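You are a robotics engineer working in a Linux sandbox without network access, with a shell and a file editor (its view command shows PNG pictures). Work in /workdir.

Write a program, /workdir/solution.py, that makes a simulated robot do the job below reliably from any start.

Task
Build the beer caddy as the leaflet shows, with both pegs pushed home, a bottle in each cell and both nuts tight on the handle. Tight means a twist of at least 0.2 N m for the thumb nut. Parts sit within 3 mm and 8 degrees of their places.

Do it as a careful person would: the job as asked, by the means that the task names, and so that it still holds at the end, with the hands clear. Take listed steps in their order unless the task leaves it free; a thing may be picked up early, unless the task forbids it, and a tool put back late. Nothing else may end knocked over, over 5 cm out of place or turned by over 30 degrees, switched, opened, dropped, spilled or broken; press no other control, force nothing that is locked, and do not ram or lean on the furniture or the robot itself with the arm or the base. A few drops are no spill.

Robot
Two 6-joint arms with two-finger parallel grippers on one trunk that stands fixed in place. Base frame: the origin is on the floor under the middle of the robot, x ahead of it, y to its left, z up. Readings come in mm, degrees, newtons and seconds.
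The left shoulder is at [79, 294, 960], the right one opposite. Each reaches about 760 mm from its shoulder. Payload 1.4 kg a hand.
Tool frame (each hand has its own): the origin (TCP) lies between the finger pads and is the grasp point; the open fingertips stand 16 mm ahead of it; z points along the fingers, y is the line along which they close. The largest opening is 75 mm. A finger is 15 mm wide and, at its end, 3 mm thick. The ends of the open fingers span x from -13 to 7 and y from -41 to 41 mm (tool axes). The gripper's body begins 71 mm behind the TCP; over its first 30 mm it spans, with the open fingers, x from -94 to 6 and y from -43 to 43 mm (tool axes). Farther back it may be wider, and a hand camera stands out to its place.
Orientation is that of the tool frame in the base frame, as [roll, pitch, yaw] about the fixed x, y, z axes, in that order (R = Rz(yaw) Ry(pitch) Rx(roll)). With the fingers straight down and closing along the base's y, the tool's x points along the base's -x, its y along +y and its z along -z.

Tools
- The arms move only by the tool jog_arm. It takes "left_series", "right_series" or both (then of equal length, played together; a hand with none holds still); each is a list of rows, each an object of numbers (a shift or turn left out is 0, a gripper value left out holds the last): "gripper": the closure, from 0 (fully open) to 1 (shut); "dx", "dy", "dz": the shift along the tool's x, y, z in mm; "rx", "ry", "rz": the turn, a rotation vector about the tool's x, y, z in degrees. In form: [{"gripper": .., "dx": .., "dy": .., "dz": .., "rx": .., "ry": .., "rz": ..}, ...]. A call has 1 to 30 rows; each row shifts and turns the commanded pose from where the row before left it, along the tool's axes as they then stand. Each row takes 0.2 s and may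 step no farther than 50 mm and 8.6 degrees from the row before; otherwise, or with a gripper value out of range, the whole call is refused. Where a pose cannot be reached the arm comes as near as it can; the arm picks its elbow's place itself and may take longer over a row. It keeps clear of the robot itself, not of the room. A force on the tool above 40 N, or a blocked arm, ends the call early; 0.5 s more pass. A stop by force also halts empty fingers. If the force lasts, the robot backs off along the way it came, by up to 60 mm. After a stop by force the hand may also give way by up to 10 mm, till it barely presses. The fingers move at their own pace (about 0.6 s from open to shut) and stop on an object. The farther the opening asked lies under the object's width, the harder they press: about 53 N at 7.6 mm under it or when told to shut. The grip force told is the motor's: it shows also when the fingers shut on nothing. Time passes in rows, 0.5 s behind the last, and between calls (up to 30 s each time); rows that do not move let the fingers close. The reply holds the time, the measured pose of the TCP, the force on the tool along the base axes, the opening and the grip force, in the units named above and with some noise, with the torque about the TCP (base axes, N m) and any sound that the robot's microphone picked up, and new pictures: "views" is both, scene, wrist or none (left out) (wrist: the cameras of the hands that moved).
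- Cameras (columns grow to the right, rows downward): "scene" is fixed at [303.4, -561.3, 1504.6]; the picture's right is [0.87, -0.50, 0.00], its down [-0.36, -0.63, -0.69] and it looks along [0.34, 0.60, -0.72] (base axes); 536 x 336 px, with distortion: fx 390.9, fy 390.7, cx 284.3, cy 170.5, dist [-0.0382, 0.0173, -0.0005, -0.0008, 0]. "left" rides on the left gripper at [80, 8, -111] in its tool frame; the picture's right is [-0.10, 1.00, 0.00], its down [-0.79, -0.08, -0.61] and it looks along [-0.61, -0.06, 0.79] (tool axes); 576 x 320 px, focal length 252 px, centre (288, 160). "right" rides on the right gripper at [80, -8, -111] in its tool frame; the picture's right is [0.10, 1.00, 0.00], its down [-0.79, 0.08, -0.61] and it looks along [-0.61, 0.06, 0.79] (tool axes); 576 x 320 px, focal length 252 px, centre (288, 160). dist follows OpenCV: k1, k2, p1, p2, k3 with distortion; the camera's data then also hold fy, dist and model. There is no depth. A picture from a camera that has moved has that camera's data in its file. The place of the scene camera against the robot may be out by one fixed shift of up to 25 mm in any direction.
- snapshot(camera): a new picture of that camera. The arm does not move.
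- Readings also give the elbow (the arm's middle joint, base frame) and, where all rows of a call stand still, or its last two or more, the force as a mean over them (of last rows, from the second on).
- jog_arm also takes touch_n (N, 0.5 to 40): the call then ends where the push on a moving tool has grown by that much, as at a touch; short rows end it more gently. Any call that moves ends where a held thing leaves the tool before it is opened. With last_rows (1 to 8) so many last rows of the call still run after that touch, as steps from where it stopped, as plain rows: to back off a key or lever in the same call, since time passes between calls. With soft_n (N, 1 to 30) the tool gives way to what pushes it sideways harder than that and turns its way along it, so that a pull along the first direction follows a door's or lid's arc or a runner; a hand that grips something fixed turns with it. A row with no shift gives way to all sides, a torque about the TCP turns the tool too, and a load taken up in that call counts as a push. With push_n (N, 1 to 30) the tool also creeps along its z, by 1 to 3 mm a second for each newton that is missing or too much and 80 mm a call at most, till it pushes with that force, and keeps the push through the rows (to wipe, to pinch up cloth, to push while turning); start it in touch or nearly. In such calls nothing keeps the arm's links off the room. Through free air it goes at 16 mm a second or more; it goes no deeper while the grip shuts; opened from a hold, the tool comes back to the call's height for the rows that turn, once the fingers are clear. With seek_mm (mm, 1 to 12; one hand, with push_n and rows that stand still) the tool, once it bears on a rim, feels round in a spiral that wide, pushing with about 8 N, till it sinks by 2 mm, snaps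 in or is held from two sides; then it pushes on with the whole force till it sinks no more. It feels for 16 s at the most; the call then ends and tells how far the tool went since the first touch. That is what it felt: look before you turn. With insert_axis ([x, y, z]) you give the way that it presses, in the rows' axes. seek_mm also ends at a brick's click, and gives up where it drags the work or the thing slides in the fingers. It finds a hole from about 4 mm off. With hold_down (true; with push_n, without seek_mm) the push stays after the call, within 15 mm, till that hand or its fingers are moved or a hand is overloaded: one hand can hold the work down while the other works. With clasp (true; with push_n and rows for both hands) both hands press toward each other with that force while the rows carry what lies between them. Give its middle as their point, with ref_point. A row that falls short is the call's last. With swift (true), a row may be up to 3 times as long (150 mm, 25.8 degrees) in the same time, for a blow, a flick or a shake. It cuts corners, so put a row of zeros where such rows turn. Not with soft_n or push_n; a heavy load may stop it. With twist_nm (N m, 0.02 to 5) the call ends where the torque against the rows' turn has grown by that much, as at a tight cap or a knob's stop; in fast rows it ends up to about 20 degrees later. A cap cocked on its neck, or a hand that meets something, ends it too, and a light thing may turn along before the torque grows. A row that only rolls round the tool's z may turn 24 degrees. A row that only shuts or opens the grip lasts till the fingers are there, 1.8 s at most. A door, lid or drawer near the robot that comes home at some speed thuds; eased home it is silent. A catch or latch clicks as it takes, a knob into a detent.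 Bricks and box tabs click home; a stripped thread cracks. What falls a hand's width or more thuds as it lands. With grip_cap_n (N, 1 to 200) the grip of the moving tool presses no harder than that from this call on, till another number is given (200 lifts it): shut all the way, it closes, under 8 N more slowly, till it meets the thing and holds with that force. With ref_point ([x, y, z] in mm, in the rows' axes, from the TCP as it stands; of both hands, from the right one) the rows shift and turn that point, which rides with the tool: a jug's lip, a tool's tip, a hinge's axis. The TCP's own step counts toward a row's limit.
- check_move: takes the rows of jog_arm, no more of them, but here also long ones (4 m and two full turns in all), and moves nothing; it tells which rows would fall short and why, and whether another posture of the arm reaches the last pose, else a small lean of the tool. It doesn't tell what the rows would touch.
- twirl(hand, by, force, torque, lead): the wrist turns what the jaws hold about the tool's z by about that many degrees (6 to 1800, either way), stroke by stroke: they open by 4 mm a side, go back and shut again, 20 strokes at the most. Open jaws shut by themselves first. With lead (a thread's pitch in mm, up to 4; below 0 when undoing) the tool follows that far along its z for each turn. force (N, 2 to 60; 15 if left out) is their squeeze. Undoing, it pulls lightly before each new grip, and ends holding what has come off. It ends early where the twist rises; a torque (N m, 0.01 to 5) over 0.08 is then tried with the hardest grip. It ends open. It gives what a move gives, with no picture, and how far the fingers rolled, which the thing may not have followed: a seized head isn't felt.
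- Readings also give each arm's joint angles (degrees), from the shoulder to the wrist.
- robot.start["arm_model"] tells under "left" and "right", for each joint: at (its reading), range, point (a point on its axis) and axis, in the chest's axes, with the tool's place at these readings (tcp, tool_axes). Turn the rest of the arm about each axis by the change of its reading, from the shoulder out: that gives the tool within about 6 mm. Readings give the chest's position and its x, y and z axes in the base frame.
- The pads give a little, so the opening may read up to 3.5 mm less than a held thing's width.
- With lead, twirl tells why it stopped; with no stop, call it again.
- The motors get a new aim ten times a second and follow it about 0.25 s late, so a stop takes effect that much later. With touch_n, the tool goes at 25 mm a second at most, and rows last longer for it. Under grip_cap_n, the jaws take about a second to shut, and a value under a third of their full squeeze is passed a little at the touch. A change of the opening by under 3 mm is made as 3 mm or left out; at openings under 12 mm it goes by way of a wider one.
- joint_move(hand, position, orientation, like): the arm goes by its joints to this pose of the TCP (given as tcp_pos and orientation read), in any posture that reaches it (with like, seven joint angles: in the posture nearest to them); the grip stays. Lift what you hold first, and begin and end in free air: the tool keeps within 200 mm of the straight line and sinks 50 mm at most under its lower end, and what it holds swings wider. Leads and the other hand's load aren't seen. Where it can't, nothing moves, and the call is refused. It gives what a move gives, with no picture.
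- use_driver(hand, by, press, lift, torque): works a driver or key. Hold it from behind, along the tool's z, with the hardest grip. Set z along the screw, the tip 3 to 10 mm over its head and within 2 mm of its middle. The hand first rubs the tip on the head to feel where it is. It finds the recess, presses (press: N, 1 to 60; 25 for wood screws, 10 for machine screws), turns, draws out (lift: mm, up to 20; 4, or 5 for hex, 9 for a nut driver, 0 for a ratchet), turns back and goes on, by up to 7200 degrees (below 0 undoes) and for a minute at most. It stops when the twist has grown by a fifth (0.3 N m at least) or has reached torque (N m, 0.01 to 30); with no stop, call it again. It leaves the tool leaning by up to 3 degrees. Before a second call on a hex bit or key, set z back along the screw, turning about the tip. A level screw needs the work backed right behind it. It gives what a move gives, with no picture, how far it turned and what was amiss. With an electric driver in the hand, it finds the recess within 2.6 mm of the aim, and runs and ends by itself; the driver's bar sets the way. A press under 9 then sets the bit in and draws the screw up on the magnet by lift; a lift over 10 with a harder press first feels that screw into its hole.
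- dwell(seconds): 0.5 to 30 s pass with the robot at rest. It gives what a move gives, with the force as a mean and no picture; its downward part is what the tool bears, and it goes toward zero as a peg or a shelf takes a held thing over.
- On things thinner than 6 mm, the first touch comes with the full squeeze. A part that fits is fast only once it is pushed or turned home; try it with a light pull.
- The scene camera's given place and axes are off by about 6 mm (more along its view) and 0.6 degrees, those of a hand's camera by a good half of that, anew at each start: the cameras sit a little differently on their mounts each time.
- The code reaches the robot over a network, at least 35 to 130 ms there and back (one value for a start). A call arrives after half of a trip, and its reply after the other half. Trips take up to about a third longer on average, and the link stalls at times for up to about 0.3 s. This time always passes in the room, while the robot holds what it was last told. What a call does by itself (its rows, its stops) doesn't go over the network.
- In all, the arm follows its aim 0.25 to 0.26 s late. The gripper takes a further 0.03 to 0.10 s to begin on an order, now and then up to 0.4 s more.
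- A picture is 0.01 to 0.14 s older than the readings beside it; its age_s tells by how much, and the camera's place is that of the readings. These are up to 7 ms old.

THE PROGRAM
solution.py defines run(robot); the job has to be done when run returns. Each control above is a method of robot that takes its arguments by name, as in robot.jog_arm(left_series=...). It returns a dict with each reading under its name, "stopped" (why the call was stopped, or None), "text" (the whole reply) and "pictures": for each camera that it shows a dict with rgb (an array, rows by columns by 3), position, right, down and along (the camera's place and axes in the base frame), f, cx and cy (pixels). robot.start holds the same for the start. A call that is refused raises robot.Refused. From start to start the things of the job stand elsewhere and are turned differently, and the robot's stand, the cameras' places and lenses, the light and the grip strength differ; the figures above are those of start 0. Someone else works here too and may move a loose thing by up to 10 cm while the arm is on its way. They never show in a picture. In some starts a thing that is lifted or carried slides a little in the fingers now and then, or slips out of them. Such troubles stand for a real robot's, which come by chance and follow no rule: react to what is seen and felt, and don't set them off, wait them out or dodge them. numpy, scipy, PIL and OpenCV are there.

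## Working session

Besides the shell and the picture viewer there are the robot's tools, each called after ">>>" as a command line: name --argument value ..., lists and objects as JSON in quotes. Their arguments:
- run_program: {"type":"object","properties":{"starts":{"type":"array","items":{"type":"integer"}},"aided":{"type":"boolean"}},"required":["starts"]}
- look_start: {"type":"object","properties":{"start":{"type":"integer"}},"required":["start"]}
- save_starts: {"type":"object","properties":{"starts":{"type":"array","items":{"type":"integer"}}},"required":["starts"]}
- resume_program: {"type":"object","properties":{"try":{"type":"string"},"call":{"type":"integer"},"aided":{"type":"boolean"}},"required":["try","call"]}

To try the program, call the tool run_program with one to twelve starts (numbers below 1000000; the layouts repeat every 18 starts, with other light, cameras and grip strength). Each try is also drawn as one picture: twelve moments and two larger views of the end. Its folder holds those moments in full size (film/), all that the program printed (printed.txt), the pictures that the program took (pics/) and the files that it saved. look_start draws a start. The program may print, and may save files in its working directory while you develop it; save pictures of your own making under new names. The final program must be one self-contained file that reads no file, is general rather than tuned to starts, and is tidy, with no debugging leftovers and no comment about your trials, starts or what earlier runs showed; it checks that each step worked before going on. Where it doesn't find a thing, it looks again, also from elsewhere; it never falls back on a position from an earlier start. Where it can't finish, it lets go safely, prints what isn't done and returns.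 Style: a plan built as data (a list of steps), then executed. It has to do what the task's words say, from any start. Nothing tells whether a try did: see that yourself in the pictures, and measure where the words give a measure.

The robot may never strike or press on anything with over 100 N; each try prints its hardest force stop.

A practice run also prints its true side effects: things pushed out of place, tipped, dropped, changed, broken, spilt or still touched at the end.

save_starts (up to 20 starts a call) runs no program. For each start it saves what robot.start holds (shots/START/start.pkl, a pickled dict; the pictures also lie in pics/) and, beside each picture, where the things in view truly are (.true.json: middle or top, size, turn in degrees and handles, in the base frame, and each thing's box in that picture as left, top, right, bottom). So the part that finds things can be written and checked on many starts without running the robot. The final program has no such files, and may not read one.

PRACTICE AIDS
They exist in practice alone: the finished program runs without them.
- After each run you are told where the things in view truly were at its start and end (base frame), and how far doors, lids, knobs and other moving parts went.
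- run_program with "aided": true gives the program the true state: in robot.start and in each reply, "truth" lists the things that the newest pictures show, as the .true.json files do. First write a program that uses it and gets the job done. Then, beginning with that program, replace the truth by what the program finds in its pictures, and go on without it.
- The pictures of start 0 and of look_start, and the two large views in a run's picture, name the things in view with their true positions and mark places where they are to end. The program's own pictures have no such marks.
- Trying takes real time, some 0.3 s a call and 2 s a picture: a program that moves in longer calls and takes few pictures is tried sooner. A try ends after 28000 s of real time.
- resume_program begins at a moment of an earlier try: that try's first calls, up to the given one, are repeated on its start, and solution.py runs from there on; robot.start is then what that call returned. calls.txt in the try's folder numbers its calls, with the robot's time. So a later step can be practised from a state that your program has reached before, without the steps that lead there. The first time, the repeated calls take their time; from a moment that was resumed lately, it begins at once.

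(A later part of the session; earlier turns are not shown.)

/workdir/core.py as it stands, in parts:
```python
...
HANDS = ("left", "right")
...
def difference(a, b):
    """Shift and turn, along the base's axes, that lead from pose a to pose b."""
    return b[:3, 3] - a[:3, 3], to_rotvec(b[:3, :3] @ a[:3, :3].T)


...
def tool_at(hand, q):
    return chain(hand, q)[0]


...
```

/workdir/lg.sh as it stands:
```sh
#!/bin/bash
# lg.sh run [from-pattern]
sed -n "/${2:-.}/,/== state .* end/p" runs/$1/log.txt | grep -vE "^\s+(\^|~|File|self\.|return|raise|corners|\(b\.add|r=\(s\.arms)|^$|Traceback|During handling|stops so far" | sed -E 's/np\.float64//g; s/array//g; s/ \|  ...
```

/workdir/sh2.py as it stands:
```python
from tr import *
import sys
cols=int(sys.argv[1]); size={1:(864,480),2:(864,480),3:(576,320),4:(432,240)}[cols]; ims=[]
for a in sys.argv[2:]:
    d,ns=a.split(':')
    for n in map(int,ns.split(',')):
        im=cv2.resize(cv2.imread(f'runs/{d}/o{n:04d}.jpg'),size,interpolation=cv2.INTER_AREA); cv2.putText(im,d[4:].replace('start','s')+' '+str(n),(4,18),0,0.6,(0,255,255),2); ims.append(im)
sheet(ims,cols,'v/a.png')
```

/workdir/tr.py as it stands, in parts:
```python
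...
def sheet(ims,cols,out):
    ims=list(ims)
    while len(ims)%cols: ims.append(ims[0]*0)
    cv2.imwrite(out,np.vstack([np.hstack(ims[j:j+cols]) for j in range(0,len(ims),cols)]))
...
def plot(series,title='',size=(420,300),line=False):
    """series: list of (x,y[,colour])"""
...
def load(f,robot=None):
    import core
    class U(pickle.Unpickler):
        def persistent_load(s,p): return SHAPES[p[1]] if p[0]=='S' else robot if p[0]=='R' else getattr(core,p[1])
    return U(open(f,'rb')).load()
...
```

View /workdir/v/a.png

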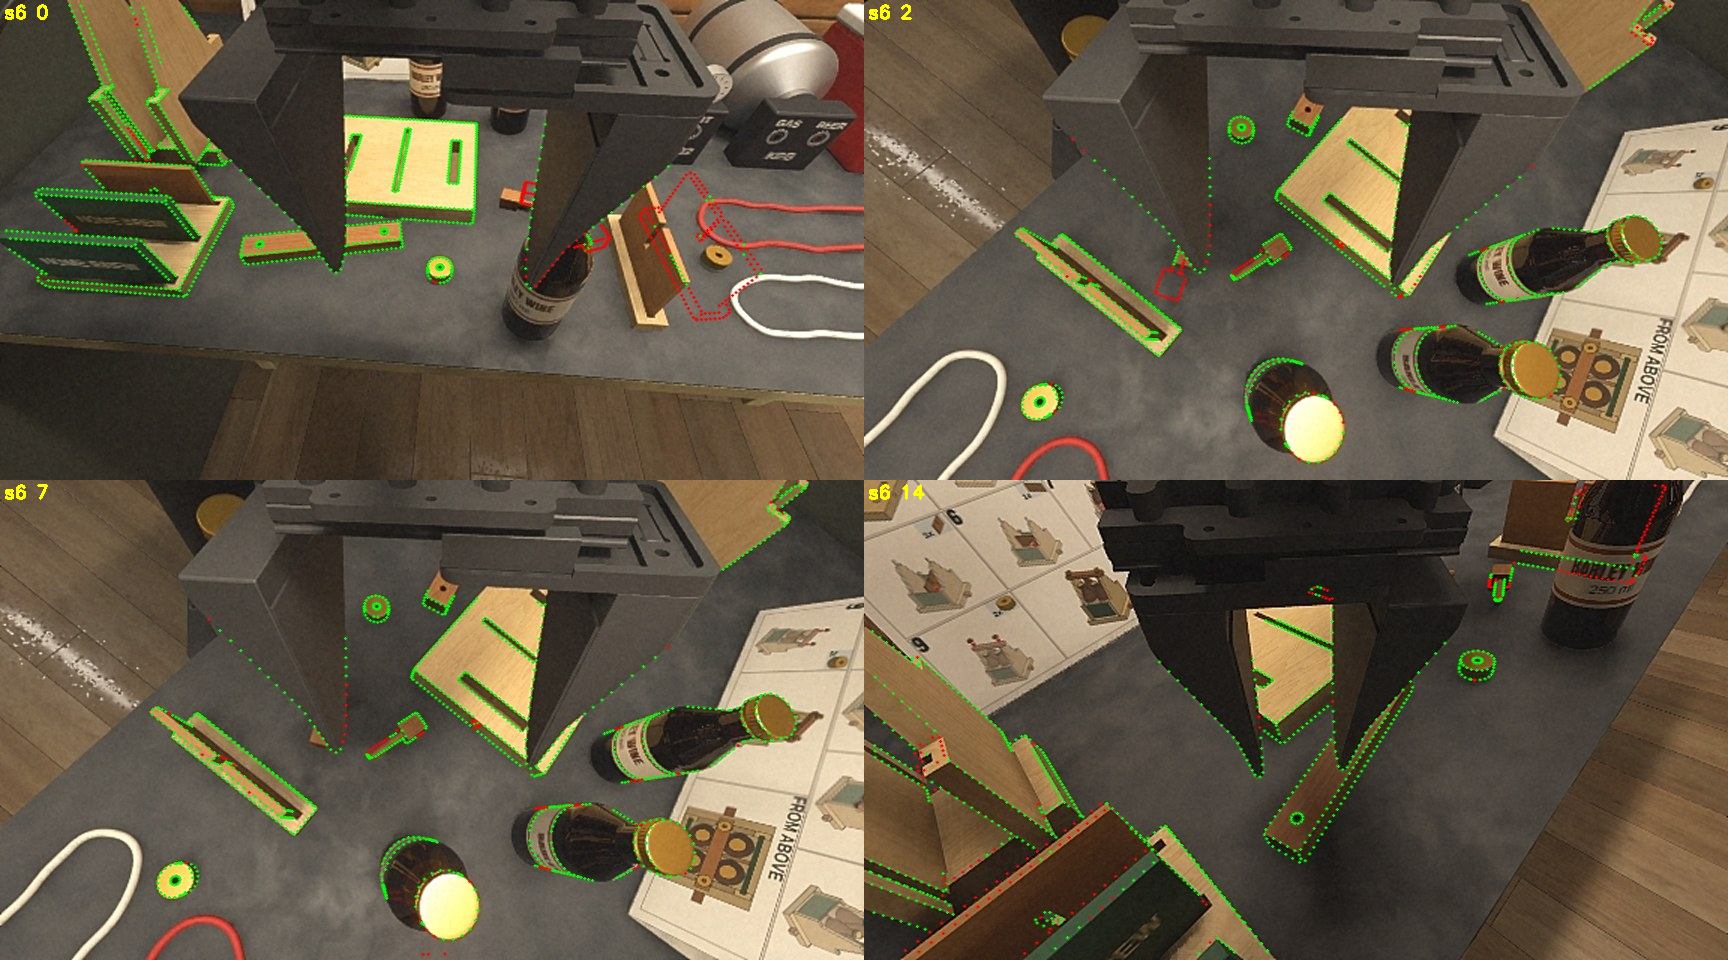

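```bash
cd /workdir && for s in 1 2 3 4 5 7 8; do echo "--- $s"; grep -E "^TROUBLE|STOP|NOTE" runs/032_start$s/log.txt | cut -c1-190; done
```

```text
--- 1
TROUBLE 2 Changed('the end board has been moved') add>fetch>take>grasp
TROUBLE 4 Changed("the caddy's path is not free") turn_round>move_caddy>slide_to
TROUBLE 4 Changed('the nut is not where it was') turn_round>move_caddy>slide_to>park>confirm
   STOP 311 stopped in row 6 (left hand): the held thing left the tool; the commanded pose is now the measured one
TROUBLE 5 Stopped('an arm was stopped: stopped in row 6 (left hand): the held thing left the tool; the commanded pose is now the measured one') peg>add>fetch>park>take>line>follow>follow>sen
   STOP 1280 stopped in row 4 (left hand): the held thing left the tool; the commanded pose is now the measured one
TROUBLE 19 Stopped('an arm was stopped: stopped in row 4 (left hand): the held thing left the tool; the commanded pose is now the measured one') tighten>turn_nut>send>send
--- 2
--- 3
TROUBLE 1 Changed('the end board has been moved') add>fetch>take>grasp
--- 4
TROUBLE 14 Changed('the handle has been moved') add>fetch>park>take>grasp
--- 5
   STOP 106 stopped in row 6 (left hand): the held thing left the tool; the commanded pose is now the measured one
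TROUBLE 3 Stopped('an arm was stopped: stopped in row 6 (left hand): the held thing left the tool; the commanded pose is now the measured one') peg>add>fetch>park>take>line>follow>follow>sen
   STOP 139 stopped in row 4 (right hand): the held thing left the tool; the commanded pose is now the measured one
TROUBLE 3 Stopped('an arm was stopped: stopped in row 4 (right hand): the held thing left the tool; the commanded pose is now the measured one') peg>add>fit>reach>travel>follow>follow>send>s
TROUBLE 3 NoWay('there is no place to which the peg can be moved') peg>add>fetch>park
TROUBLE 5 Changed('the bottle has been moved') peg>add>fetch>park>take>grasp
   NOTE 396 left hand out of reach, approached as far as the arm can row 1 (row 1: the arm would meet the robot's body; short by 4.0 mm and 4.0 degrees)
TROUBLE 5 Changed('the peg is not seen at its place') peg>push>check
TROUBLE 9 Changed('the forked divider does not go into its place') add>fit
   STOP 781 stopped in row 7 (left hand): the held thing left the tool; the commanded pose is now the measured one
TROUBLE 12 Stopped('an arm was stopped: stopped in row 7 (left hand): the held thing left the tool; the commanded pose is now the measured one') add>fetch>take>line>follow>follow>send>send
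--- 7
TROUBLE 0 Changed('the floor has been moved') <lambda>>move_caddy>slide_to>slide>grasp
TROUBLE 15 Changed('the nut is not where it was') add>fetch>take>grasp>confirm
--- 8
TROUBLE 15 Changed('the nut is not where it was') add>fetch>take>grasp>confirm
```

```bash
cd /workdir && f(){ W=190 ./lg.sh $1 | grep -B$3 -A$4 -- "$2" | cut -c1-190; echo ======; }; f 032_start1 "STOP 311" 5 14; f 032_start1 "STOP 1280" 8 14;  f 032_start5 "STOP 106" 5 14; f 032_start5 "STOP 139" 5 22; f 032_start5 "STOP 781" 5 14
```

```text
[302 683s] grasp ('left', 'bottle', ([ 403., -113., 740.]), (1.8))
[302 683s] rest right
 look 304 right 0.1s 
 look 306 left 0.1s bottle:0.82/65
 look 308 left 0.1s bottle:0.79/64
 STOP 311 stopped in row 6 (left hand): the held thing left the tool; the commanded pose is now the measured one
TROUBLE 5 Stopped('an arm was stopped: stopped in row 6 (left hand): the held thing left the tool; the commanded pose is now the measured one') peg>add>fetch>park>take>line>follow>follow>sen
== state 313 t=706.9 trouble 5
recover peg
 look 314 left 0.2s notche:0.41/24
 look 315 right 0.1s 
[315 707s] grasp ('left', 'bottle', ([ 397., -106., 740.]), (1.8))
 look 317 left 0.1s bottle:0.82/59
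 look 319 left 0.1s bottle:0.71/63
 move 322 left rows 6 err [-1.4 1.4 -3.4] [0.6 0.6 0.1] F [-0.8 1.5 -4.6] w 28.3
 look 323 left 0.1s bottle:0.69/59
[323 723s] set_down (([618., 93., 740.]), -22)
 look 325 left 0.1s bottle:0.67/63
 look 331 left 0.1s bottle:0.88/59
[331 738s] grasp ('right', 'peg', ([ 507., -123., 749.]), (1.7))
======
== state 1271 t=2254.4 step 18 True
stroke left 137.0 [20, 10, 0, -10, -20, -30, -40, -50, -60, -70, -80, -90]
 look 1273 left 0.1s bottle:0.54/5 nut:0.54/17 nut:0.74/25
 move 1274 left rows 4 err [0.8 0.6 3.4] [0.2 0. 0.2] F [ 1.8 -1.4 0.7] w 43.3
 move 1275 left rows 2 err [-0.8 -1.6 3.7] [ 0.2 0.2 -0.2] F [ 1.5 -2.3 1.1] w 43.3
 look 1276 left 0.1s nut:0.73/27
 move 1278 left rows 2 err [0.3 0.1 3.7] [ 0.2 -0.4 0.1] F [ 0. -1.2 -0.6] w 43.3
 nut [-65.8 0.49 226.17] [0.32 0.07 3.76]
 STOP 1280 stopped in row 4 (left hand): the held thing left the tool; the commanded pose is now the measured one
TROUBLE 19 Stopped('an arm was stopped: stopped in row 4 (left hand): the held thing left the tool; the commanded pose is now the measured one') tighten>turn_nut>send>send
== state 1283 t=2272.4 trouble 19
recover nut
 move 1284 left rows 3 err [ 0.7 4.2 -8.2] [ 0.3 -0. 0.1] F [-1.8 0.6 -1.3] w 42.8
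 look 1285 left 0.1s 
 look 1286 right 0.1s 
stroke left 137.0 [30, 20, 10, 0, -10, -20, -30, -40, -50, -60, -70, -80, -90]
 move 1287 left rows 11 err [ 2. 3.6 -6.1] [ 0.1 0.6 -0.3] F [-0.7 0.6 -0.6] w 42.8
 look 1288 left 0.1s nut:0.56/33 nut:0.71/25
 move 1289 left rows 3 err [ 0.5 7.5 -3.6] [0.4 0.6 0.2] F [-1.4 2.4 -0.9] w 42.8
 move 1290 left rows 3 err [ 1.9 3.6 -2.9] [ 0.2 0.2 -0.1] F [-1.3 -0.1 0.4] w 42.8
 look 1291 left 0.1s nut:0.56/23 nut:0.70/27
 move 1292 left rows 4 err [ 3. 4.5 -3.6] [ 0.3 0.1 -0.4] F [ 0.9 -2.2 3.3] w 42.8
 move 1293 left rows 3 err [ 2. 4.3 -2.3] [ 0.4 -0.2 -0.3] F [-2.3 2.2 -0.4] w 42.8
======
[96 193s] grasp ('left', 'bottle', ([ 449., -121., 740.]), (1.8))
[96 193s] rest right
 look 98 right 0.1s forked:0.55/5
 look 100 left 0.1s bottle:0.86/58
 look 102 left 0.1s bottle:0.83/61
 STOP 106 stopped in row 6 (left hand): the held thing left the tool; the commanded pose is now the measured one
TROUBLE 3 Stopped('an arm was stopped: stopped in row 6 (left hand): the held thing left the tool; the commanded pose is now the measured one') peg>add>fetch>park>take>line>follow>follow>sen
== state 108 t=215.2 trouble 3
recover peg
 look 109 left 0.1s 
 look 110 right 0.1s forked:0.59/5
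[110 215s] grasp ('right', 'bottle', ([ 444., -113., 740.]), (1.7))
[110 215s] rest left
 look 112 left 0.1s 
 move 113 right rows 13 err [-1. 1.8 3. ] [-0. -0.6 0.1] F [-0.5 -0.2 -0.4] w 50.0
 look 114 right 0.1s bottle:0.77/62
 look 116 right 0.1s bottle:0.77/62
 move 121 right rows 6 err [-2.2 -1.4 -2.5] [-0.2 0.5 0. ] F [ 0. -0.7 -4.9] w 28.0
 look 122 right 0.1s bottle:0.76/55
[122 239s] set_down (([568., -8., 740.]), 23)
======
[130 252s] grasp ('right', 'peg', ([ 302., -183., 749.]), (2.7))
 look 132 right 0.2s forked:0.59/7 peg:0.65/49 peg:0.53/23
 look 134 right 0.1s peg:0.61/51 bottle:0.56/6
 look 138 right 0.1s peg:0.67/51
[138 264s] fit ('right', 'peg')
 STOP 139 stopped in row 4 (right hand): the held thing left the tool; the commanded pose is now the measured one
TROUBLE 3 Stopped('an arm was stopped: stopped in row 4 (right hand): the held thing left the tool; the commanded pose is now the measured one') peg>add>fit>reach>travel>follow>follow>send>s
== state 141 t=267.8 trouble 3
recover peg
 look 142 left 0.4s 
 look 144 right 0.1s 
 look 146 right 0.1s peg:0.77/45 bottle:0.53/5
TROUBLE 3 NoWay('there is no place to which the peg can be moved') peg>add>fetch>park
== state 146 t=272.8 trouble 3
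recover None
 look 147 left 0.1s 
 look 148 right 0.1s bottle:0.48/5
[148 273s] grasp ('right', 'peg', ([ 254., -207., 749.]), (6.9))
 look 150 right 0.1s peg:0.84/18
 look 152 right 0.1s peg:0.77/7
 look 156 right 0.1s peg:0.70/30
[156 288s] set_down (([ 309., -118., 749.]), 83)
 look 158 right 0.1s peg:0.77/43
 look 164 right 0.1s peg:0.84/39
[164 299s] grasp ('left', 'bottle', ([ 554., -119., 740.]), (2.1))
[164 299s] rest right
 look 166 right 0.1s forked:0.59/5 bottle:0.57/5
 look 168 left 0.1s bottle:0.88/45
======
 move 773 left rows 12 err [1.4 3.8 1.6] [ 0.2 -0.7 0.1] F [-0.9 -0.5 -0.6] w 50.0
 look 774 left 0.1s bottle:0.86/63
 look 776 left 0.0s bottle:0.85/67
 move 778 left rows 2 err [-1.5 2.7 -2.1] [ 0.3 -0. -0.2] F [-1.6 0.5 0.4] w 50.0
 move 779 left rows 2 err [-2. 2.3 -2.9] [ 0.2 0.2 -0.1] F [-1.1 0.4 0. ] w 50.0
 STOP 781 stopped in row 7 (left hand): the held thing left the tool; the commanded pose is now the measured one
TROUBLE 12 Stopped('an arm was stopped: stopped in row 7 (left hand): the held thing left the tool; the commanded pose is now the measured one') add>fetch>take>line>follow>follow>send>send
== state 783 t=1538.2 trouble 12
recover bottle
 look 784 left 0.1s 
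 look 785 right 0.1s notche:0.22/13
[785 1538s] grasp ('left', 'bottle', ([558., -1., 740.]), (1.1))
 move 786 left rows 7 err [ 0.9 -14. -3.5] [-0.4 0.2 -1.9] F [ 2.1 -1.1 -0.1] w 50.5
 look 787 left 0.1s bottle:0.85/63
 move 788 left rows 5 err [ 1. -10.1 -5.7] [-0.4 0.5 -1.3] F [-2.4 0.8 -0.8] w 50.5
 look 789 left 0.0s bottle:0.84/68
 move 790 left rows 4 err [ 2.5 -9.6 -4.9] [-0.1 0.2 -0.8] F [-3.2 1.8 0.3] w 50.5
 move 791 left rows 4 err [ 5. -8.3 -1.6] [-0.4 -0.3 -0.8] F [-0.1 -0.1 -0.1] w 50.5
 move 792 left rows 4 err [ 5.5 -8.3 -0.1] [-0.5 -0.3 -0.7] F [0.9 0.3 0. ] w 50.5
 move 794 left rows 6 err [ 1. -4.7 -2.9] [ 0.1 0.9 -0.6] F [-1.1 1.1 -4.6] w 28.2
======
```

```bash
cd /workdir && cat u2.py; python u2.py 032_start5 776 796 | cut -c1-250; sed -n '779,786p' runs/032_start5/calls.txt | cut -c1-400
```

```text
from tr import *
import sys
C=pickle.load(open(f'runs/{sys.argv[1]}/calls.pkl','rb')); a,b=map(int,sys.argv[2:4])
for c in C:
    if a<=c['n']<=b:
        for h in c['aims']:
            T=tool_at(h,c['after'][h])
            print(c['n'],h[0],len(c['aims'][h]),'q',c['after'][h].round(1),'aim-q',(c['aims'][h][-1]-c['after'][h]).round(1),'p',T[:3,3].round(),'tilt %.0f'%tilt_of(T),'F',np.array(c['reply'][h+'_ft_force']),np.array(c['reply'][h+'_ft_torque']),c['reply'][h+'_gripper_width'])
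777 l 6 q [30.6 42.5 73.1 21.2 94.   3.2] aim-q [ 0.8  3.7 -4.7  1.4 -1.5 -0.7] p [562.  14. 898.] tilt 137 F [-2.1  1.  -0.3] [-0.03  0.03  0.02] 50.0
778 l 3 q [30.8 42.7 72.7 21.9 94.2  2.7] aim-q [ 1.2  3.5 -4.4  2.2 -0.8 -0.6] p [561.  14. 897.] tilt 137 F [-1.6  0.5  0.4] [ 0.03 -0.03  0.  ] 50.0
779 l 3 q [30.8 42.8 72.6 22.1 94.1  2.9] aim-q [ 1.2  3.6 -4.4  2.2 -1.1  0.1] p [560.  13. 897.] tilt 137 F [-1.1  0.4  0. ] [-0.02 -0.03  0.01] 50.0
780 l 2 q [30.9 42.9 72.3 22.2 94.1  3.1] aim-q [ 1.1  3.4 -4.2  2.1 -1.1 -0. ] p [560.  12. 897.] tilt 137 F [-1.8  1.3  0.1] [ 0.06 -0.04 -0.01] 28.2
786 l 8 q [30.8 31.6 83.2 22.1 87.5 -2.7] aim-q [-0.4 -0.6 -0.4  0.1 -0.7 -0.5] p [520.  20. 932.] tilt 137 F [ 2.1 -1.1 -0.1] [ 0.02 -0.03  0.04] 50.5
788 l 6 q [30.  37.4 79.2 20.2 87.6 -2.6] aim-q [-0.2  1.2 -1.5  0.1  0.3  0.1] p [541.  16. 908.] tilt 137 F [-2.4  0.8 -0.8] [-0.04  0.01  0.01] 50.5
790 l 5 q [30.1 41.6 75.4 19.9 88.4 -2.5] aim-q [-0.4  0.9 -0.8 -0.2 -0.2  0.1] p [554.  10. 895.] tilt 137 F [-3.2  1.8  0.3] [ 0.   -0.01  0.03] 50.5
791 l 5 q [29.8 41.4 75.2 19.7 88.2 -2.7] aim-q [-0.1 -0.9  0.2  0.  -0.  -0.1] p [557.  11. 898.] tilt 136 F [-0.1 -0.1 -0.1] [-0.02 -0.01  0.  ] 50.5
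792 l 5 q [29.8 41.4 75.  19.9 88.2 -2.5] aim-q [-0.2 -1.   0.6 -0.2  0.1  0.2] p [557.  11. 899.] tilt 136 F [0.9 0.3 0. ] [-0.04 -0.01  0.  ] 50.5
793 l 2 q [29.8 41.3 75.  19.9 88.4 -2.5] aim-q [-0.2 -1.   0.6 -0.2 -0.2  0.1] p [558.  12. 899.] tilt 136 F [ 0.7 -0.1 -0.6] [-0.1  -0.04 -0.02] 28.2
794 l 8 q [30.  41.6 66.8 28.7 87.9 -2.6] aim-q [ 0.1 -1.3 -0.7 -3.6  0.  -0.1] p [559.   7. 932.] tilt 137 F [-1.1  1.1 -4.6] [-0.01  0.03  0.01] 28.2
796 r 13 q [ -5.5 -18.2 103.2  78.5  79.6 -31.4] aim-q [-0.5  0.4 -0.9  0.6 -0.5 -0.8] p [ 269. -313. 1050.] tilt 161 F [-1.3  0.8 -0.7] [ 0.   -0.01 -0.05] 22.0
779 1533.3 s jog_arm
780 1534.5 s jog_arm
781 1536.5 s jog_arm
782 1537.4 s joint_move
783 1538.2 s joint_move
784 1538.3 s snapshot
785 1538.6 s snapshot
786 1541.3 s jog_arm
```

```bash
cd /workdir && cat > u7.py <<'E'
from tr import *
import sys
ims=[]
for run in sys.argv[1:]:
    C=pickle.load(open(f'runs/{run}/calls.pkl','rb'))
    for h in HANDS:
        R=[(c['n'],*difference(tool_at(h,c['after'][h]),tool_at(h,c['aims'][h][-1]))[0]) for c in C if h in c['aims'] and c.get('free') and not c['held'][h]]
        R=np.array(R); ims.append(plot([(R[:,0],R[:,k]) for k in (1,2,3)],run+' '+h,size=(560,220)))
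sheet(ims,2,'v/a.png')
E
python u7.py 032_start1 032_start5 032_start2 032_start7
```

```text
(no output)
```

View /workdir/v/a.png

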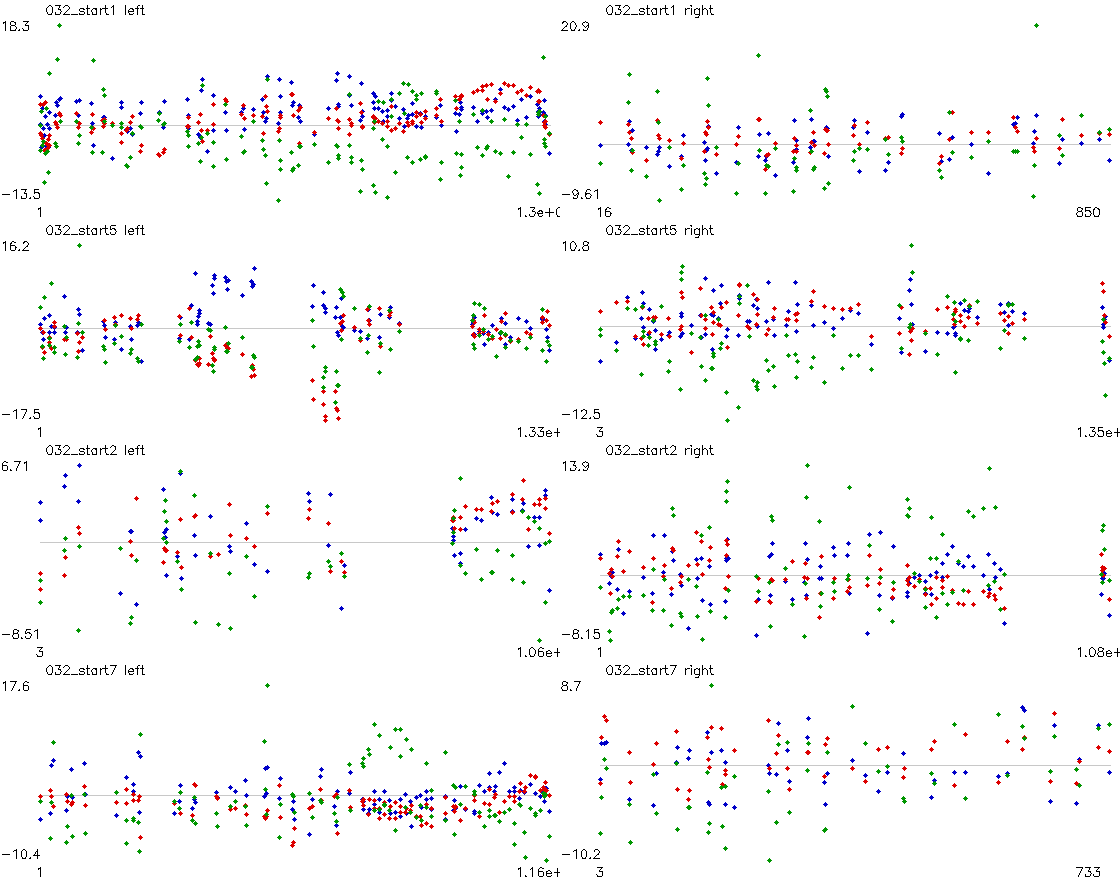

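```bash
cd /workdir && f(){ W=170 ./lg.sh $1 | grep -B$3 -A$4 -- "$2" | cut -c1-170; echo ======; }; f 032_start5 "peg is not seen" 40 3 | grep -v "look " ; f 032_start7 "nut is not where" 4 8;  f 032_start8 "nut is not where" 4 8; f 032_start1 "path is not free" 30 12 | grep -v "look "
```

```text
 lead_in [1 1 1] togo 40.9 off [0. 0.4 0.4] turn [ 0. -0.2 -0.2] sd [0.34 0.35 0.41 0.29 0.41 0.23]
 press 356 rows 4 goal 36.9 f 0.5 -> togo 35.5 off [ 0. -1.4 -0. ] turn [-0.3 -0.1 0.1] F [1.3 0.5 0.3]
 press 357 rows 5 goal 27.5 f 0.5 -> togo 28.6 off [ 0. 0. -0.] turn [-0.1 0.2 -0. ] F [ 2.2 -0.5 -1.1]
 press 358 rows 5 goal 20.5 f 0.5 -> togo 22.4 off [ 0. 0.1 -0.1] turn [ 0.1 0.3 -0.4] F [ 1.9 -0.6 -1.4]
[359 676s] leave ('right', 'peg')
 check peg left 0.00 0 [-22. 0. 0.]
 check peg right 0.68 43 [-24.2 0.46 -1.22]
 push 1 [23.2 22.4] [-0.6 0.9 0.3] [ 1.7 -0.3 -0.2]
 push 1 [15.33 17.04] [-0.4 1.1 0. ] [ 2.3 0.3 -1. ]
 push 1 [ 6.92 12.2 ] [-0.4 1.1 1.5] [ 1.3 -0.7 0.1]
 push 1 [-0.16 6.04] [-0.3 1.4 0.3] [ 2.4 0.4 -0.8]
 push 1 [-0.68 0.94] [-1.2 1.8 0.7] [ 1.7 -0.7 -0.3]
 push 1 [-0.63 -3.32] [-0.8 1.7 -1.3] [ 0.6 -0.7 1.1]
 push 1 [-0.5 -3.27] [-1.8 0.1 -0.8] [ 2.8 -0.3 -1.6]
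 push 2 [-0.45 -3.97] [-0.8 2.2 -2. ] [ 0.8 -1.5 0.4]
 push 3 [-1.34 -4.39] [-2.3 3.7 -0.3] [ 2.5 -4.5 -1.7]
 push [-1.35 -3.58] [-1.6 2.7 0.6] [ 0.2 -1.9 -0.3]
 check peg left 0.69 12 [-1.06 0.01 0.09]
 check peg right 0.00 0 [-16.44 0.35 0.28]
 check peg left 0.50 9 [-15.34 0.45 0.29]
 move 393 right rows 21 err [-2.3 1.8 2.2] [0.3 0.2 0.3] F [1.3 0.2 0.6] w 0.0
 check peg right 0.86 8 [-13.38 0.47 0.46]
 NOTE 396 left hand out of reach, approached as far as the arm can row 1 (row 1: the arm would meet the robot's body; short by 4.0 mm and 4.0 degrees)
 move 397 left rows 4 err [-1.1 3.5 0.6] [ 0.1 -0.7 2. ] F [ 0. -0.8 0.1] w 0.0
 check peg left 0.58 14 [-12.64 0.45 0.55]
 move 399 right rows 8 err [2.2 2.3 5.2] [ 0.9 -0.9 0.2] F [ 1.2 1. -0.7] w 0.0
 check peg right 0.86 14 [-10.81 0.43 0.77]
TROUBLE 5 Changed('the peg is not seen at its place') peg>push>check
== state 400 t=751.8 trouble 5
recover peg
 move 401 left rows 9 err [-4.6 1.4 0.3] [0.3 0. 2. ] F [-0.1 0.8 -1.3] w 0.0
======
[671 1303s] grasp ('left', 'nut', ([500., 262., 740.]), (2.0))
 look 673 left 0.1s end bo:0.60/25 nut:0.02/28
 look 673 left 0.2s slat:0.60/23 nut:0.02/27
 look 673 left 0.0s 
TROUBLE 15 Changed('the nut is not where it was') add>fetch>take>grasp>confirm
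== state 673 t=1308.3 trouble 15
recover nut
 look 674 left 0.1s 
 look 675 right 0.1s 
[675 1308s] grasp ('left', 'nut', ([236., -20., 740.]), (2.0))
 look 678 left 0.1s nut:0.76/28
 look 680 left 0.1s nut:0.69/31
 look 684 left 0.1s nut:0.88/32
======
 look 724 right 0.1s nut:0.75/30
 look 726 right 0.1s nut:0.06/34
 look 726 right 0.1s nut:0.16/36
 look 726 right 0.0s 
TROUBLE 15 Changed('the nut is not where it was') add>fetch>take>grasp>confirm
== state 726 t=1422.9 trouble 15
recover nut
 look 727 left 0.1s 
 look 729 right 0.1s 
[729 1425s] grasp ('right', 'nut', ([ 293., -353., 740.]), (2.0))
 look 731 right 0.1s nut:0.79/30
 look 733 right 0.1s nut:0.74/33
 look 737 right 0.0s nut:0.90/30
======
[179 387s] leave ('right', 'peg')
 check peg left 0.72 12 [-18.45 0.25 -0.92]
 check peg right 0.70 39 [-19.42 -0.41 -1.18]
[184 392s] rest left
 push 1 [23.8] [ 2.2 0.5 -0.7]
 push 1 [14.95] [-1.4 -2. 0.5]
 push 1 [8.34] [ 0.3 -0.9 -0.2]
 push 1 [-1.49] [0.5 0.4 0.5]
 push 1 [-2.51] [ 0.7 -1.6 1.2]
 push 2 [-3.37] [-1.2 -3.5 -0.5]
 push 3 [-6.3] [ 0.3 -2.2 -0.8]
 check peg left 0.00 0 [-1. 0. 0.]
 check peg right 0.56 29 [-0.69 -0.35 0.77]
== state 205 t=419.0 step 3 True
[205 419s] slide (([544., 96., 740.]), -163)
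[205 419s] grasp ('left', 'end board', ([576., 38., 744.]), (1.6))
[205 419s] rest right
 move 215 left rows 40 err [ 8.5 5.8 -0.3] [ 0.8 -1.5 1.8] F [ 0.7 0.7 -2.1] w 11.5
TROUBLE 4 Changed("the caddy's path is not free") turn_round>move_caddy>slide_to
== state 219 t=478.4 trouble 4
recover peg
[221 478s] slide (([521., 89., 740.]), 175)
[221 478s] grasp ('left', 'end board', ([499., 83., 744.]), (1.0))
 move 228 left rows 16 err [ 7.4 -1.3 -0. ] [-0.5 -1.7 0.4] F [-0.7 -0.4 -1.2] w 11.5
======
```

```bash
cd /workdir && W=150 ./lg.sh 032_start5 "fit ('left', 'forked\|fit ('right', 'forked" | sed '/step 9 True/q' | grep -v "look \|move " | awk 'NR<=100' | cut -c1-120
```

```text
[563 1029s] fit ('left', 'forked divider')
[563 1029s] rest right
 before watch togo 96.3 off [-0.8 2.1 0. ] turn [ 0.1 -0.7 3.6] sd [2.6 1.52 2.82 0.72 2.23 0.52]
 after watch togo 95.9 off [-0.2 2.8 0. ] turn [ 0. -0.9 4.4] sd [0.16 0.14 0.11 0.13 0.13 0.11]
 lead_in [1 1 1] togo 65.6 off [-1. -0.3 0. ] turn [-0. 0.1 0.2] sd [0.42 0.49 0.42 0.16 0.18 0.19]
 press 578 rows 4 goal 61.6 f 0.5 -> togo 62.8 off [-1.7 0.4 -0. ] turn [-0.2 0.3 -0.3] F [ 1.8 -1.1 4.8]
 press 579 rows 5 goal 54.8 f 0.5 -> togo 62.4 off [-2. -0.3 -0. ] turn [-0.1 0.4 0.3] F [ 1.3 -0.7 6.7]
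 press 580 rows 22 goal 60.4 f 1.3 -> togo 63.1 off [-1.3 -0.9 -0. ] turn [-0.1 0.7 -0. ] F [ 0.9 -1. 1.2]
 press 581 rows 22 goal 61.1 f 1.6 -> togo 63.0 off [-1.3 -0.6 0. ] turn [-0.3 0.6 -0.1] F [ 1.2 -1.3 1. ]
 press 582 rows 22 goal 61.0 f 1.9 -> togo 63.0 off [-1.8 0.7 0. ] turn [-0.1 0.5 -0.1] F [0.3 0.3 1.5]
 press 583 rows 22 goal 61.0 f 2.2 -> togo 63.1 off [-1.7 -0.2 0. ] turn [-0.5 0.5 -0.1] F [ 2. -1.6 2.4]
 press 584 rows 22 goal 61.1 f 2.5 -> togo 53.6 off [ 0.3 -2.5 -0. ] turn [-0.8 -0.8 -0.2] F [ 1.1 -1.2 0.1]
 press 585 rows 5 goal 45.6 f 0.5 -> togo 47.1 off [-0.7 -3.2 0. ] turn [-0.6 0. 0.2] F [ 0.6 -0.8 3.7]
 press 586 rows 8 goal 31.1 f 0.5 -> togo 42.8 off [-1.3 -1. 0. ] turn [-0.8 0.9 -0.5] F [ 0.6 -0.1 7.3]
 press 587 rows 22 goal 40.8 f 1.3 -> togo 42.6 off [-0.9 -2.2 0. ] turn [-0.7 0.3 0. ] F [-0.2 1.7 1. ]
 press 588 rows 22 goal 40.6 f 1.6 -> togo 42.5 off [-1.4 -1.2 0. ] turn [-0.7 0.2 -0.1] F [1.4 0.2 0.1]
 press 589 rows 22 goal 40.5 f 1.9 -> togo 41.6 off [-1.2 -1.5 -0. ] turn [-0.7 0.2 -0.3] F [ 1.4 -1.2 1.3]
 press 590 rows 22 goal 39.6 f 2.2 -> togo 40.5 off [-0.7 -1.5 0. ] turn [-1. 0.1 -0.3] F [ 1.2 -1.4 1.9]
 press 591 rows 22 goal 38.5 f 2.5 -> togo 38.7 off [-0.5 -1. 0. ] turn [-1. -0. -0.5] F [-0.1 0.3 2.8]
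 before watch togo 100.3 off [-1.1 1.8 0. ] turn [-0.2 0. -0.2] sd [2.19 1.24 2.43 0.57 1.95 0.32]
 after watch togo 101.4 off [-3. 1.2 0. ] turn [-0.9 0.4 -0.2] sd [0.14 0.17 0.14 0.12 0.14 0.1 ]
 lead_in [1 1 1] togo 71.0 off [-2.6 0.1 0. ] turn [-0.2 0.9 -5.1] sd [0.3 0.73 0.41 0.2 0.2 0.18]
 press 605 rows 4 goal 67.0 f 0.5 -> togo 70.9 off [-1.4 -1.5 0. ] turn [-0.2 0.6 -4.9] F [-0.7 0.9 4.8]
 press 606 rows 22 goal 68.9 f 1.3 -> togo 70.8 off [-2.4 -1.7 -0. ] turn [-0.3 0.7 -4.7] F [-0.4 -1.7 2.4]
 press 607 rows 22 goal 68.8 f 1.6 -> togo 70.3 off [-2.5 0.3 0. ] turn [-0.2 0.8 -3.6] F [ 1.8 -0.3 2.8]
 press 608 rows 22 goal 68.3 f 1.9 -> togo 56.5 off [ 2.1 0.4 -0. ] turn [-0. -0.8 -0.2] F [-0.6 0.7 -0.7]
 press 609 rows 5 goal 48.5 f 0.5 -> togo 43.4 off [ 1.2 -1.3 0. ] turn [-0.1 -0.4 0.1] F [ 0.3 -0.9 0.4]
 press 610 rows 8 goal 28.0 f 0.5 -> togo 39.0 off [-0.8 0.5 0. ] turn [-0.2 0.1 -0.2] F [ 0.7 -0.3 9.8]
 press 611 rows 22 goal 37.0 f 1.3 -> togo 39.8 off [ 0.2 -2. 0. ] turn [-0. 0.4 0. ] F [ 1.6 -1. 5. ]
 press 612 rows 22 goal 37.8 f 1.6 -> togo 39.9 off [-1. -0.3 -0. ] turn [-0.3 -0.1 -0.1] F [ 1.7 -1.2 3.2]
 press 613 rows 22 goal 37.9 f 1.9 -> togo 39.5 off [ 0.1 -0.4 0. ] turn [-0.4 0.2 -0.3] F [0. 0. 3.7]
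 press 614 rows 22 goal 37.5 f 2.2 -> togo 39.7 off [-0.4 0.2 0. ] turn [-0.2 0.1 -0.3] F [0.6 0.1 3.3]
 press 615 rows 22 goal 37.7 f 2.5 -> togo 39.4 off [0.5 0.1 0. ] turn [-0.2 0. -0.4] F [ 0.7 -0.3 4.1]
 before watch togo 96.6 off [1.4 2.1 0. ] turn [ 0.2 -0.7 2.6] sd [2.24 1.29 2.44 0.58 1.99 0.32]
 after watch togo 95.2 off [1.9 2. 0. ] turn [ 0.4 -0.7 4.1] sd [0.14 0.17 0.12 0.11 0.14 0.1 ]
 lead_in [1 1 1] togo 65.4 off [-1.5 0. -0. ] turn [-0. 0.2 0.1] sd [0.39 0.72 0.44 0.2 0.2 0.19]
 press 629 rows 4 goal 61.4 f 0.5 -> togo 57.1 off [ 1.6 -0. -0. ] turn [ 0.1 -0.4 -0.1] F [-0.5 0. 0.3]
 press 630 rows 5 goal 49.1 f 0.5 -> togo 45.4 off [0.1 0.8 0. ] turn [ 0.1 -0.5 -0. ] F [0. 1.5 1.1]
 press 631 rows 8 goal 29.4 f 0.5 -> togo 37.4 off [ 1.2 -1.2 0. ] turn [ 0. -0.3 0.1] F [ 0.6 -1.6 9.6]
 press 632 rows 6 goal 28.0 f 0.5 -> togo 37.2 off [0.8 0.9 0. ] turn [ 0.1 -0.2 -0. ] F [1.6 0.2 9.5]
 press 633 rows 22 goal 35.2 f 1.3 -> togo 37.9 off [ 1.2 -1.4 0. ] turn [ 0.2 -0.1 0.2] F [ 0.3 -1. 3. ]
 press 634 rows 22 goal 35.9 f 1.6 -> togo 38.1 off [0.9 0.3 0. ] turn [-0.1 0. -0. ] F [ 0.2 -0.2 2.2]
 press 635 rows 22 goal 36.1 f 1.9 -> togo 37.8 off [ 1.2 -0.1 0. ] turn [-0. -0.1 0.1] F [-1. 1. 2.8]
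 press 636 rows 22 goal 35.8 f 2.2 -> togo 37.7 off [0.3 0.8 0. ] turn [ 0.2 -0.2 -0.2] F [ 0.9 -0.1 4.8]
 press 637 rows 22 goal 35.7 f 2.5 -> togo 37.7 off [0.5 0.9 0. ] turn [ 0.2 -0.2 0.1] F [0.9 0.2 2.5]
TROUBLE 9 Changed('the forked divider does not go into its place') add>fit
== state 640 t=1257.6 trouble 9
recover forked divider
[643 1260s] fit ('left', 'forked divider')
 before watch togo 94.9 off [0.8 0.9 0. ] turn [-0.2 -0.7 4.8] sd [1.98 0.82 2.22 0.52 1.94 0.24]
 after watch togo 95.1 off [0.6 2.4 0. ] turn [-0.3 -0.5 4.4] sd [0.13 0.16 0.11 0.1 0.13 0.09]
 lead_in [1 1 1] togo 65.8 off [ 0.6 -0.1 0. ] turn [-0.1 0.2 0.1] sd [0.24 0.62 0.26 0.18 0.19 0.18]
 press 652 rows 4 goal 61.8 f 0.5 -> togo 58.0 off [ 0.9 -0.2 -0. ] turn [ 0.2 -0.4 -0.2] F [ 0.5 -0.1 -0.2]
 press 653 rows 5 goal 50.0 f 0.5 -> togo 50.0 off [-0.3 0.7 0. ] turn [ 0.1 -0.1 -0.2] F [1.4 0. 1.6]
 press 654 rows 8 goal 34.0 f 0.5 -> togo 37.8 off [ 0.2 -1.7 0. ] turn [-0.1 -0.2 0.3] F [ 0.7 -0.9 6. ]
 press 655 rows 6 goal 28.0 f 0.5 -> togo 37.2 off [-0.2 0.9 0. ] turn [ 0.1 0.1 -0.3] F [-0.4 0.1 8.3]
 press 656 rows 22 goal 35.2 f 1.3 -> togo 38.2 off [ 0.4 -1.8 0. ] turn [-0.1 0.1 -0.1] F [ 0.3 -1.4 2.9]
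 press 657 rows 22 goal 36.2 f 1.6 -> togo 38.6 off [0.2 0.3 0. ] turn [-0.2 -0.2 0. ] F [ 1.6 -1.2 1.8]
 press 658 rows 22 goal 36.6 f 1.9 -> togo 38.4 off [-0.1 0.7 0. ] turn [-0. 0.3 -0.4] F [ 0.1 -0.7 3.1]
 press 659 rows 22 goal 36.4 f 2.2 -> togo 38.4 off [-0.9 0.4 0. ] turn [-0.1 -0. -0.2] F [ 1.4 -1. 3.1]
 press 660 rows 22 goal 36.4 f 2.5 -> togo 38.2 off [-0.8 0.9 0. ] turn [-0.1 0.3 -0.5] F [ 1.2 -1.2 3.7]
 before watch togo 99.0 off [-0.5 1.8 0. ] turn [ 0.3 -0.1 1. ] sd [2.89 1.35 3.2 0.75 2.74 0.38]
 after watch togo 99.8 off [-1.6 2.5 0. ] turn [0. 0.1 0.3] sd [0.14 0.17 0.1 0.1 0.13 0.1 ]
 lead_in [1 1 1] togo 66.1 off [-0.1 -0.3 0. ] turn [ 0.2 0.1 -0.2] sd [0.34 0.64 0.36 0.18 0.19 0.17]
 press 674 rows 4 goal 62.1 f 0.5 -> togo 60.4 off [-1.3 0.6 -0. ] turn [-0.2 -0.1 -0.1] F [ 0.8 -0.3 0.2]
 press 675 rows 5 goal 52.4 f 0.5 -> togo 50.0 off [ 0.7 -0.3 -0. ] turn [ 0.2 -0.1 -0.2] F [-1.7 1.1 -0.2]
 press 676 rows 8 goal 34.0 f 0.5 -> togo 38.6 off [-0.5 0.1 0. ] turn [-0.2 0.1 -0.1] F [ 0.3 -0.6 5.7]
 press 677 rows 6 goal 28.0 f 0.5 -> togo 38.2 off [-0.3 -1. 0. ] turn [0. 0.3 0.2] F [ 1. -0.2 8.3]
 press 678 rows 22 goal 36.2 f 1.3 -> togo 39.0 off [-0.1 -2.7 0. ] turn [-0.2 0.2 -0.1] F [ 1.1 -0.5 1.7]
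 press 679 rows 22 goal 37.0 f 1.6 -> togo 38.9 off [-0.5 -0.1 0. ] turn [-0.2 0.2 -0.1] F [ 1. -0.9 1.1]
 press 680 rows 22 goal 36.9 f 1.9 -> togo 38.9 off [-1. -0.6 0. ] turn [-0.1 0.5 -0.2] F [ 2.3 -0.7 2.5]
 press 681 rows 22 goal 36.9 f 2.2 -> togo 39.0 off [-1. 0. 0.] turn [-0.2 0.7 -0.1] F [ 1.4 -0.6 1.5]
 press 682 rows 22 goal 37.0 f 2.5 -> togo 38.8 off [-1.4 -0.5 0. ] turn [-0.2 0.2 -0.2] F [2.7 0. 3.4]
 before watch togo 102.5 off [-0.6 0.7 0. ] turn [ 0.3 0.2 -0.1] sd [2.88 1.35 3.21 0.76 2.73 0.39]
 after watch togo 102.4 off [-0.9 -0.5 0. ] turn [-0. 0.4 0.3] sd [0.16 0.16 0.15 0.1 0.14 0.09]
 lead_in [1 1 1] togo 66.2 off [-1.2 -0.5 -0. ] turn [-0. 0.4 -0.1] sd [0.45 0.55 0.45 0.18 0.2 0.19]
 press 696 rows 4 goal 62.2 f 0.5 -> togo 59.8 off [ 0.4 -1. -0. ] turn [-0.2 -0.2 0.2] F [-0.2 0.3 0.1]
 press 697 rows 5 goal 51.8 f 0.5 -> togo 50.8 off [-0.2 1.1 0. ] turn [ 0. 0.1 -0.5] F [-1.5 2. 1.6]
 press 698 rows 8 goal 34.8 f 0.5 -> togo 38.0 off [-0.2 -1.5 0. ] turn [-0. -0. 0.] F [ 1.7 -1.8 5.3]
 press 699 rows 6 goal 28.0 f 0.5 -> togo 38.0 off [-0.6 0.5 0. ] turn [ 0.1 0.3 -0.2] F [ 0.1 -0.2 6.6]
 press 700 rows 22 goal 36.0 f 1.3 -> togo 38.6 off [ 0.5 -1.9 0. ] turn [-0.2 0.4 0.2] F [-1. 0.9 2.2]
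 press 701 rows 22 goal 36.6 f 1.6 -> togo 38.7 off [-0.4 -0.7 0. ] turn [-0. 0.3 -0.2] F [ 0.8 -2.2 1.4]
 press 702 rows 22 goal 36.7 f 1.9 -> togo 38.7 off [-1.5 -2. 0. ] turn [-0.4 0.5 -0.1] F [ 3. -1.6 2.1]
 press 703 rows 22 goal 36.7 f 2.2 -> togo 38.4 off [-1.1 -1.5 0. ] turn [ 0. 0.9 -0.2] F [ 1.8 -1.2 2.6]
 press 704 rows 22 goal 36.4 f 2.5 -> togo 29.3 off [ 0.8 -0.2 0. ] turn [-0.1 -0.2 -0.3] F [ 1.7 -1.3 -0.5]
 press 705 rows 5 goal 21.5 f 0.5 -> togo 20.7 off [-0.4 -1.4 0. ] turn [-0.1 0.1 -0.1] F [0.6 0.3 1.1]
[706 1424s] leave ('left', 'forked divider')
 check forked divider left 0.59 12 [ 0.02 0.02 -0.87]
 check forked divider right 0.74 39 [ 0.11 0.03 -0.32]
== state 711 t=1428.3 step 9 True
```

```bash
cd /workdir && ls runs/032_start5/o0[56]*.jpg | sed 's/.*o0//;s/.jpg//' | tr '\n' ' '; W=150 ./lg.sh 032_start5 "fit ('.*', 'notched" | sed '/step 8 True/q' | grep -v "move " | cut -c1-130; python sh2.py 2 032_start5:592,616,638,661,683,706; grep -n "forked\|notched" src/p2_shapes.py
```

```text
500 502 504 506 515 519 520 522 524 529 531 534 536 538 548 552 553 555 557 563 565 568 570 572 574 592 595 597 599 601 616 619 621 623 625 638 642 643 645 647 649 651 661 664 666 668 670 683 686 688 690 692 [529 966s] fit ('right', 'notched divider')
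[529 966s] rest left
 look 531 left 0.1s notche:0.87/41 peg:0.54/15
 before watch togo 97.5 off [1.3 2.1 0. ] turn [0.5 0.2 0.2] sd [3.2 1.56 2.41 0.57 1.96 0.28]
 look 534 right 0.1s peg:0.56/8 notche:0.77/45
 after watch togo 95.9 off [0.6 2.6 0. ] turn [0.3 0.8 0.1] sd [0.31 0.17 0.45 0.11 0.2 0.09]
 look 536 right 0.1s notche:0.77/47 bottle:0.59/15
 look 538 right 0.1s peg:0.58/7 notche:0.79/46 bottle:0.58/11
 lead_in [-1 -1 -1] togo 81.6 off [-0. -0.7 0. ] turn [-0.1 0.1 -0.1] sd [0.31 0.26 0.36 0.09 0.13 0.08]
 press 541 rows 4 goal 77.6 f 0.5 -> togo 74.0 off [3. 1.2 0. ] turn [ 0.5 0. -2.9] F [ 0.3 -2. -1.1]
 press 542 rows 5 goal 66.0 f 0.5 -> togo 63.9 off [0.3 0.9 0. ] turn [ 0.2 0.4 -0.1] F [ 0.6 0.4 -0.3]
 press 543 rows 8 goal 47.9 f 0.5 -> togo 49.2 off [-0.3 -1. 0. ] turn [-0.3 0.1 0.1] F [0.7 1.2 0. ]
 press 544 rows 9 goal 29.2 f 0.5 -> togo 28.0 off [-1.9 -0.2 0. ] turn [-0.1 0.6 -0.2] F [0.8 0.4 0.4]
 press 545 rows 9 goal 8.0 f 0.5 -> togo 7.4 off [-0.2 0.1 0. ] turn [-0. 0.1 0.1] F [0.7 1. 0. ]
 press 546 rows 5 goal -1.5 f 0.5 -> togo 7.2 off [1.1 0.5 0. ] turn [ 0.9 6.7 -0.3] F [-0.9 -1.2 5.3]
 press 547 rows 22 goal 5.2 f 1.3 -> togo 1.7 off [2.2 0. 0. ] turn [-0.9 -5. 0.2] F [ 1.8 1.6 -0.4]
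 look 548 right 0.1s notche:0.86/21
[548 1009s] leave ('right', 'notched divider')
 look 552 left 0.1s peg:0.58/14
 check notched divider left 0.00 0 [0. 0. 0.]
 look 553 right 0.1s board :0.57/21 notche:0.82/49
 check notched divider right 0.82 49 [-0.02 0. -0.44]
== state 553 t=1014.3 step 8 True
186:    "notched divider": divider_shape((0, 40), (40, 72)),
187:    "forked divider": divider_shape((32, 64), (0, 32)),
```

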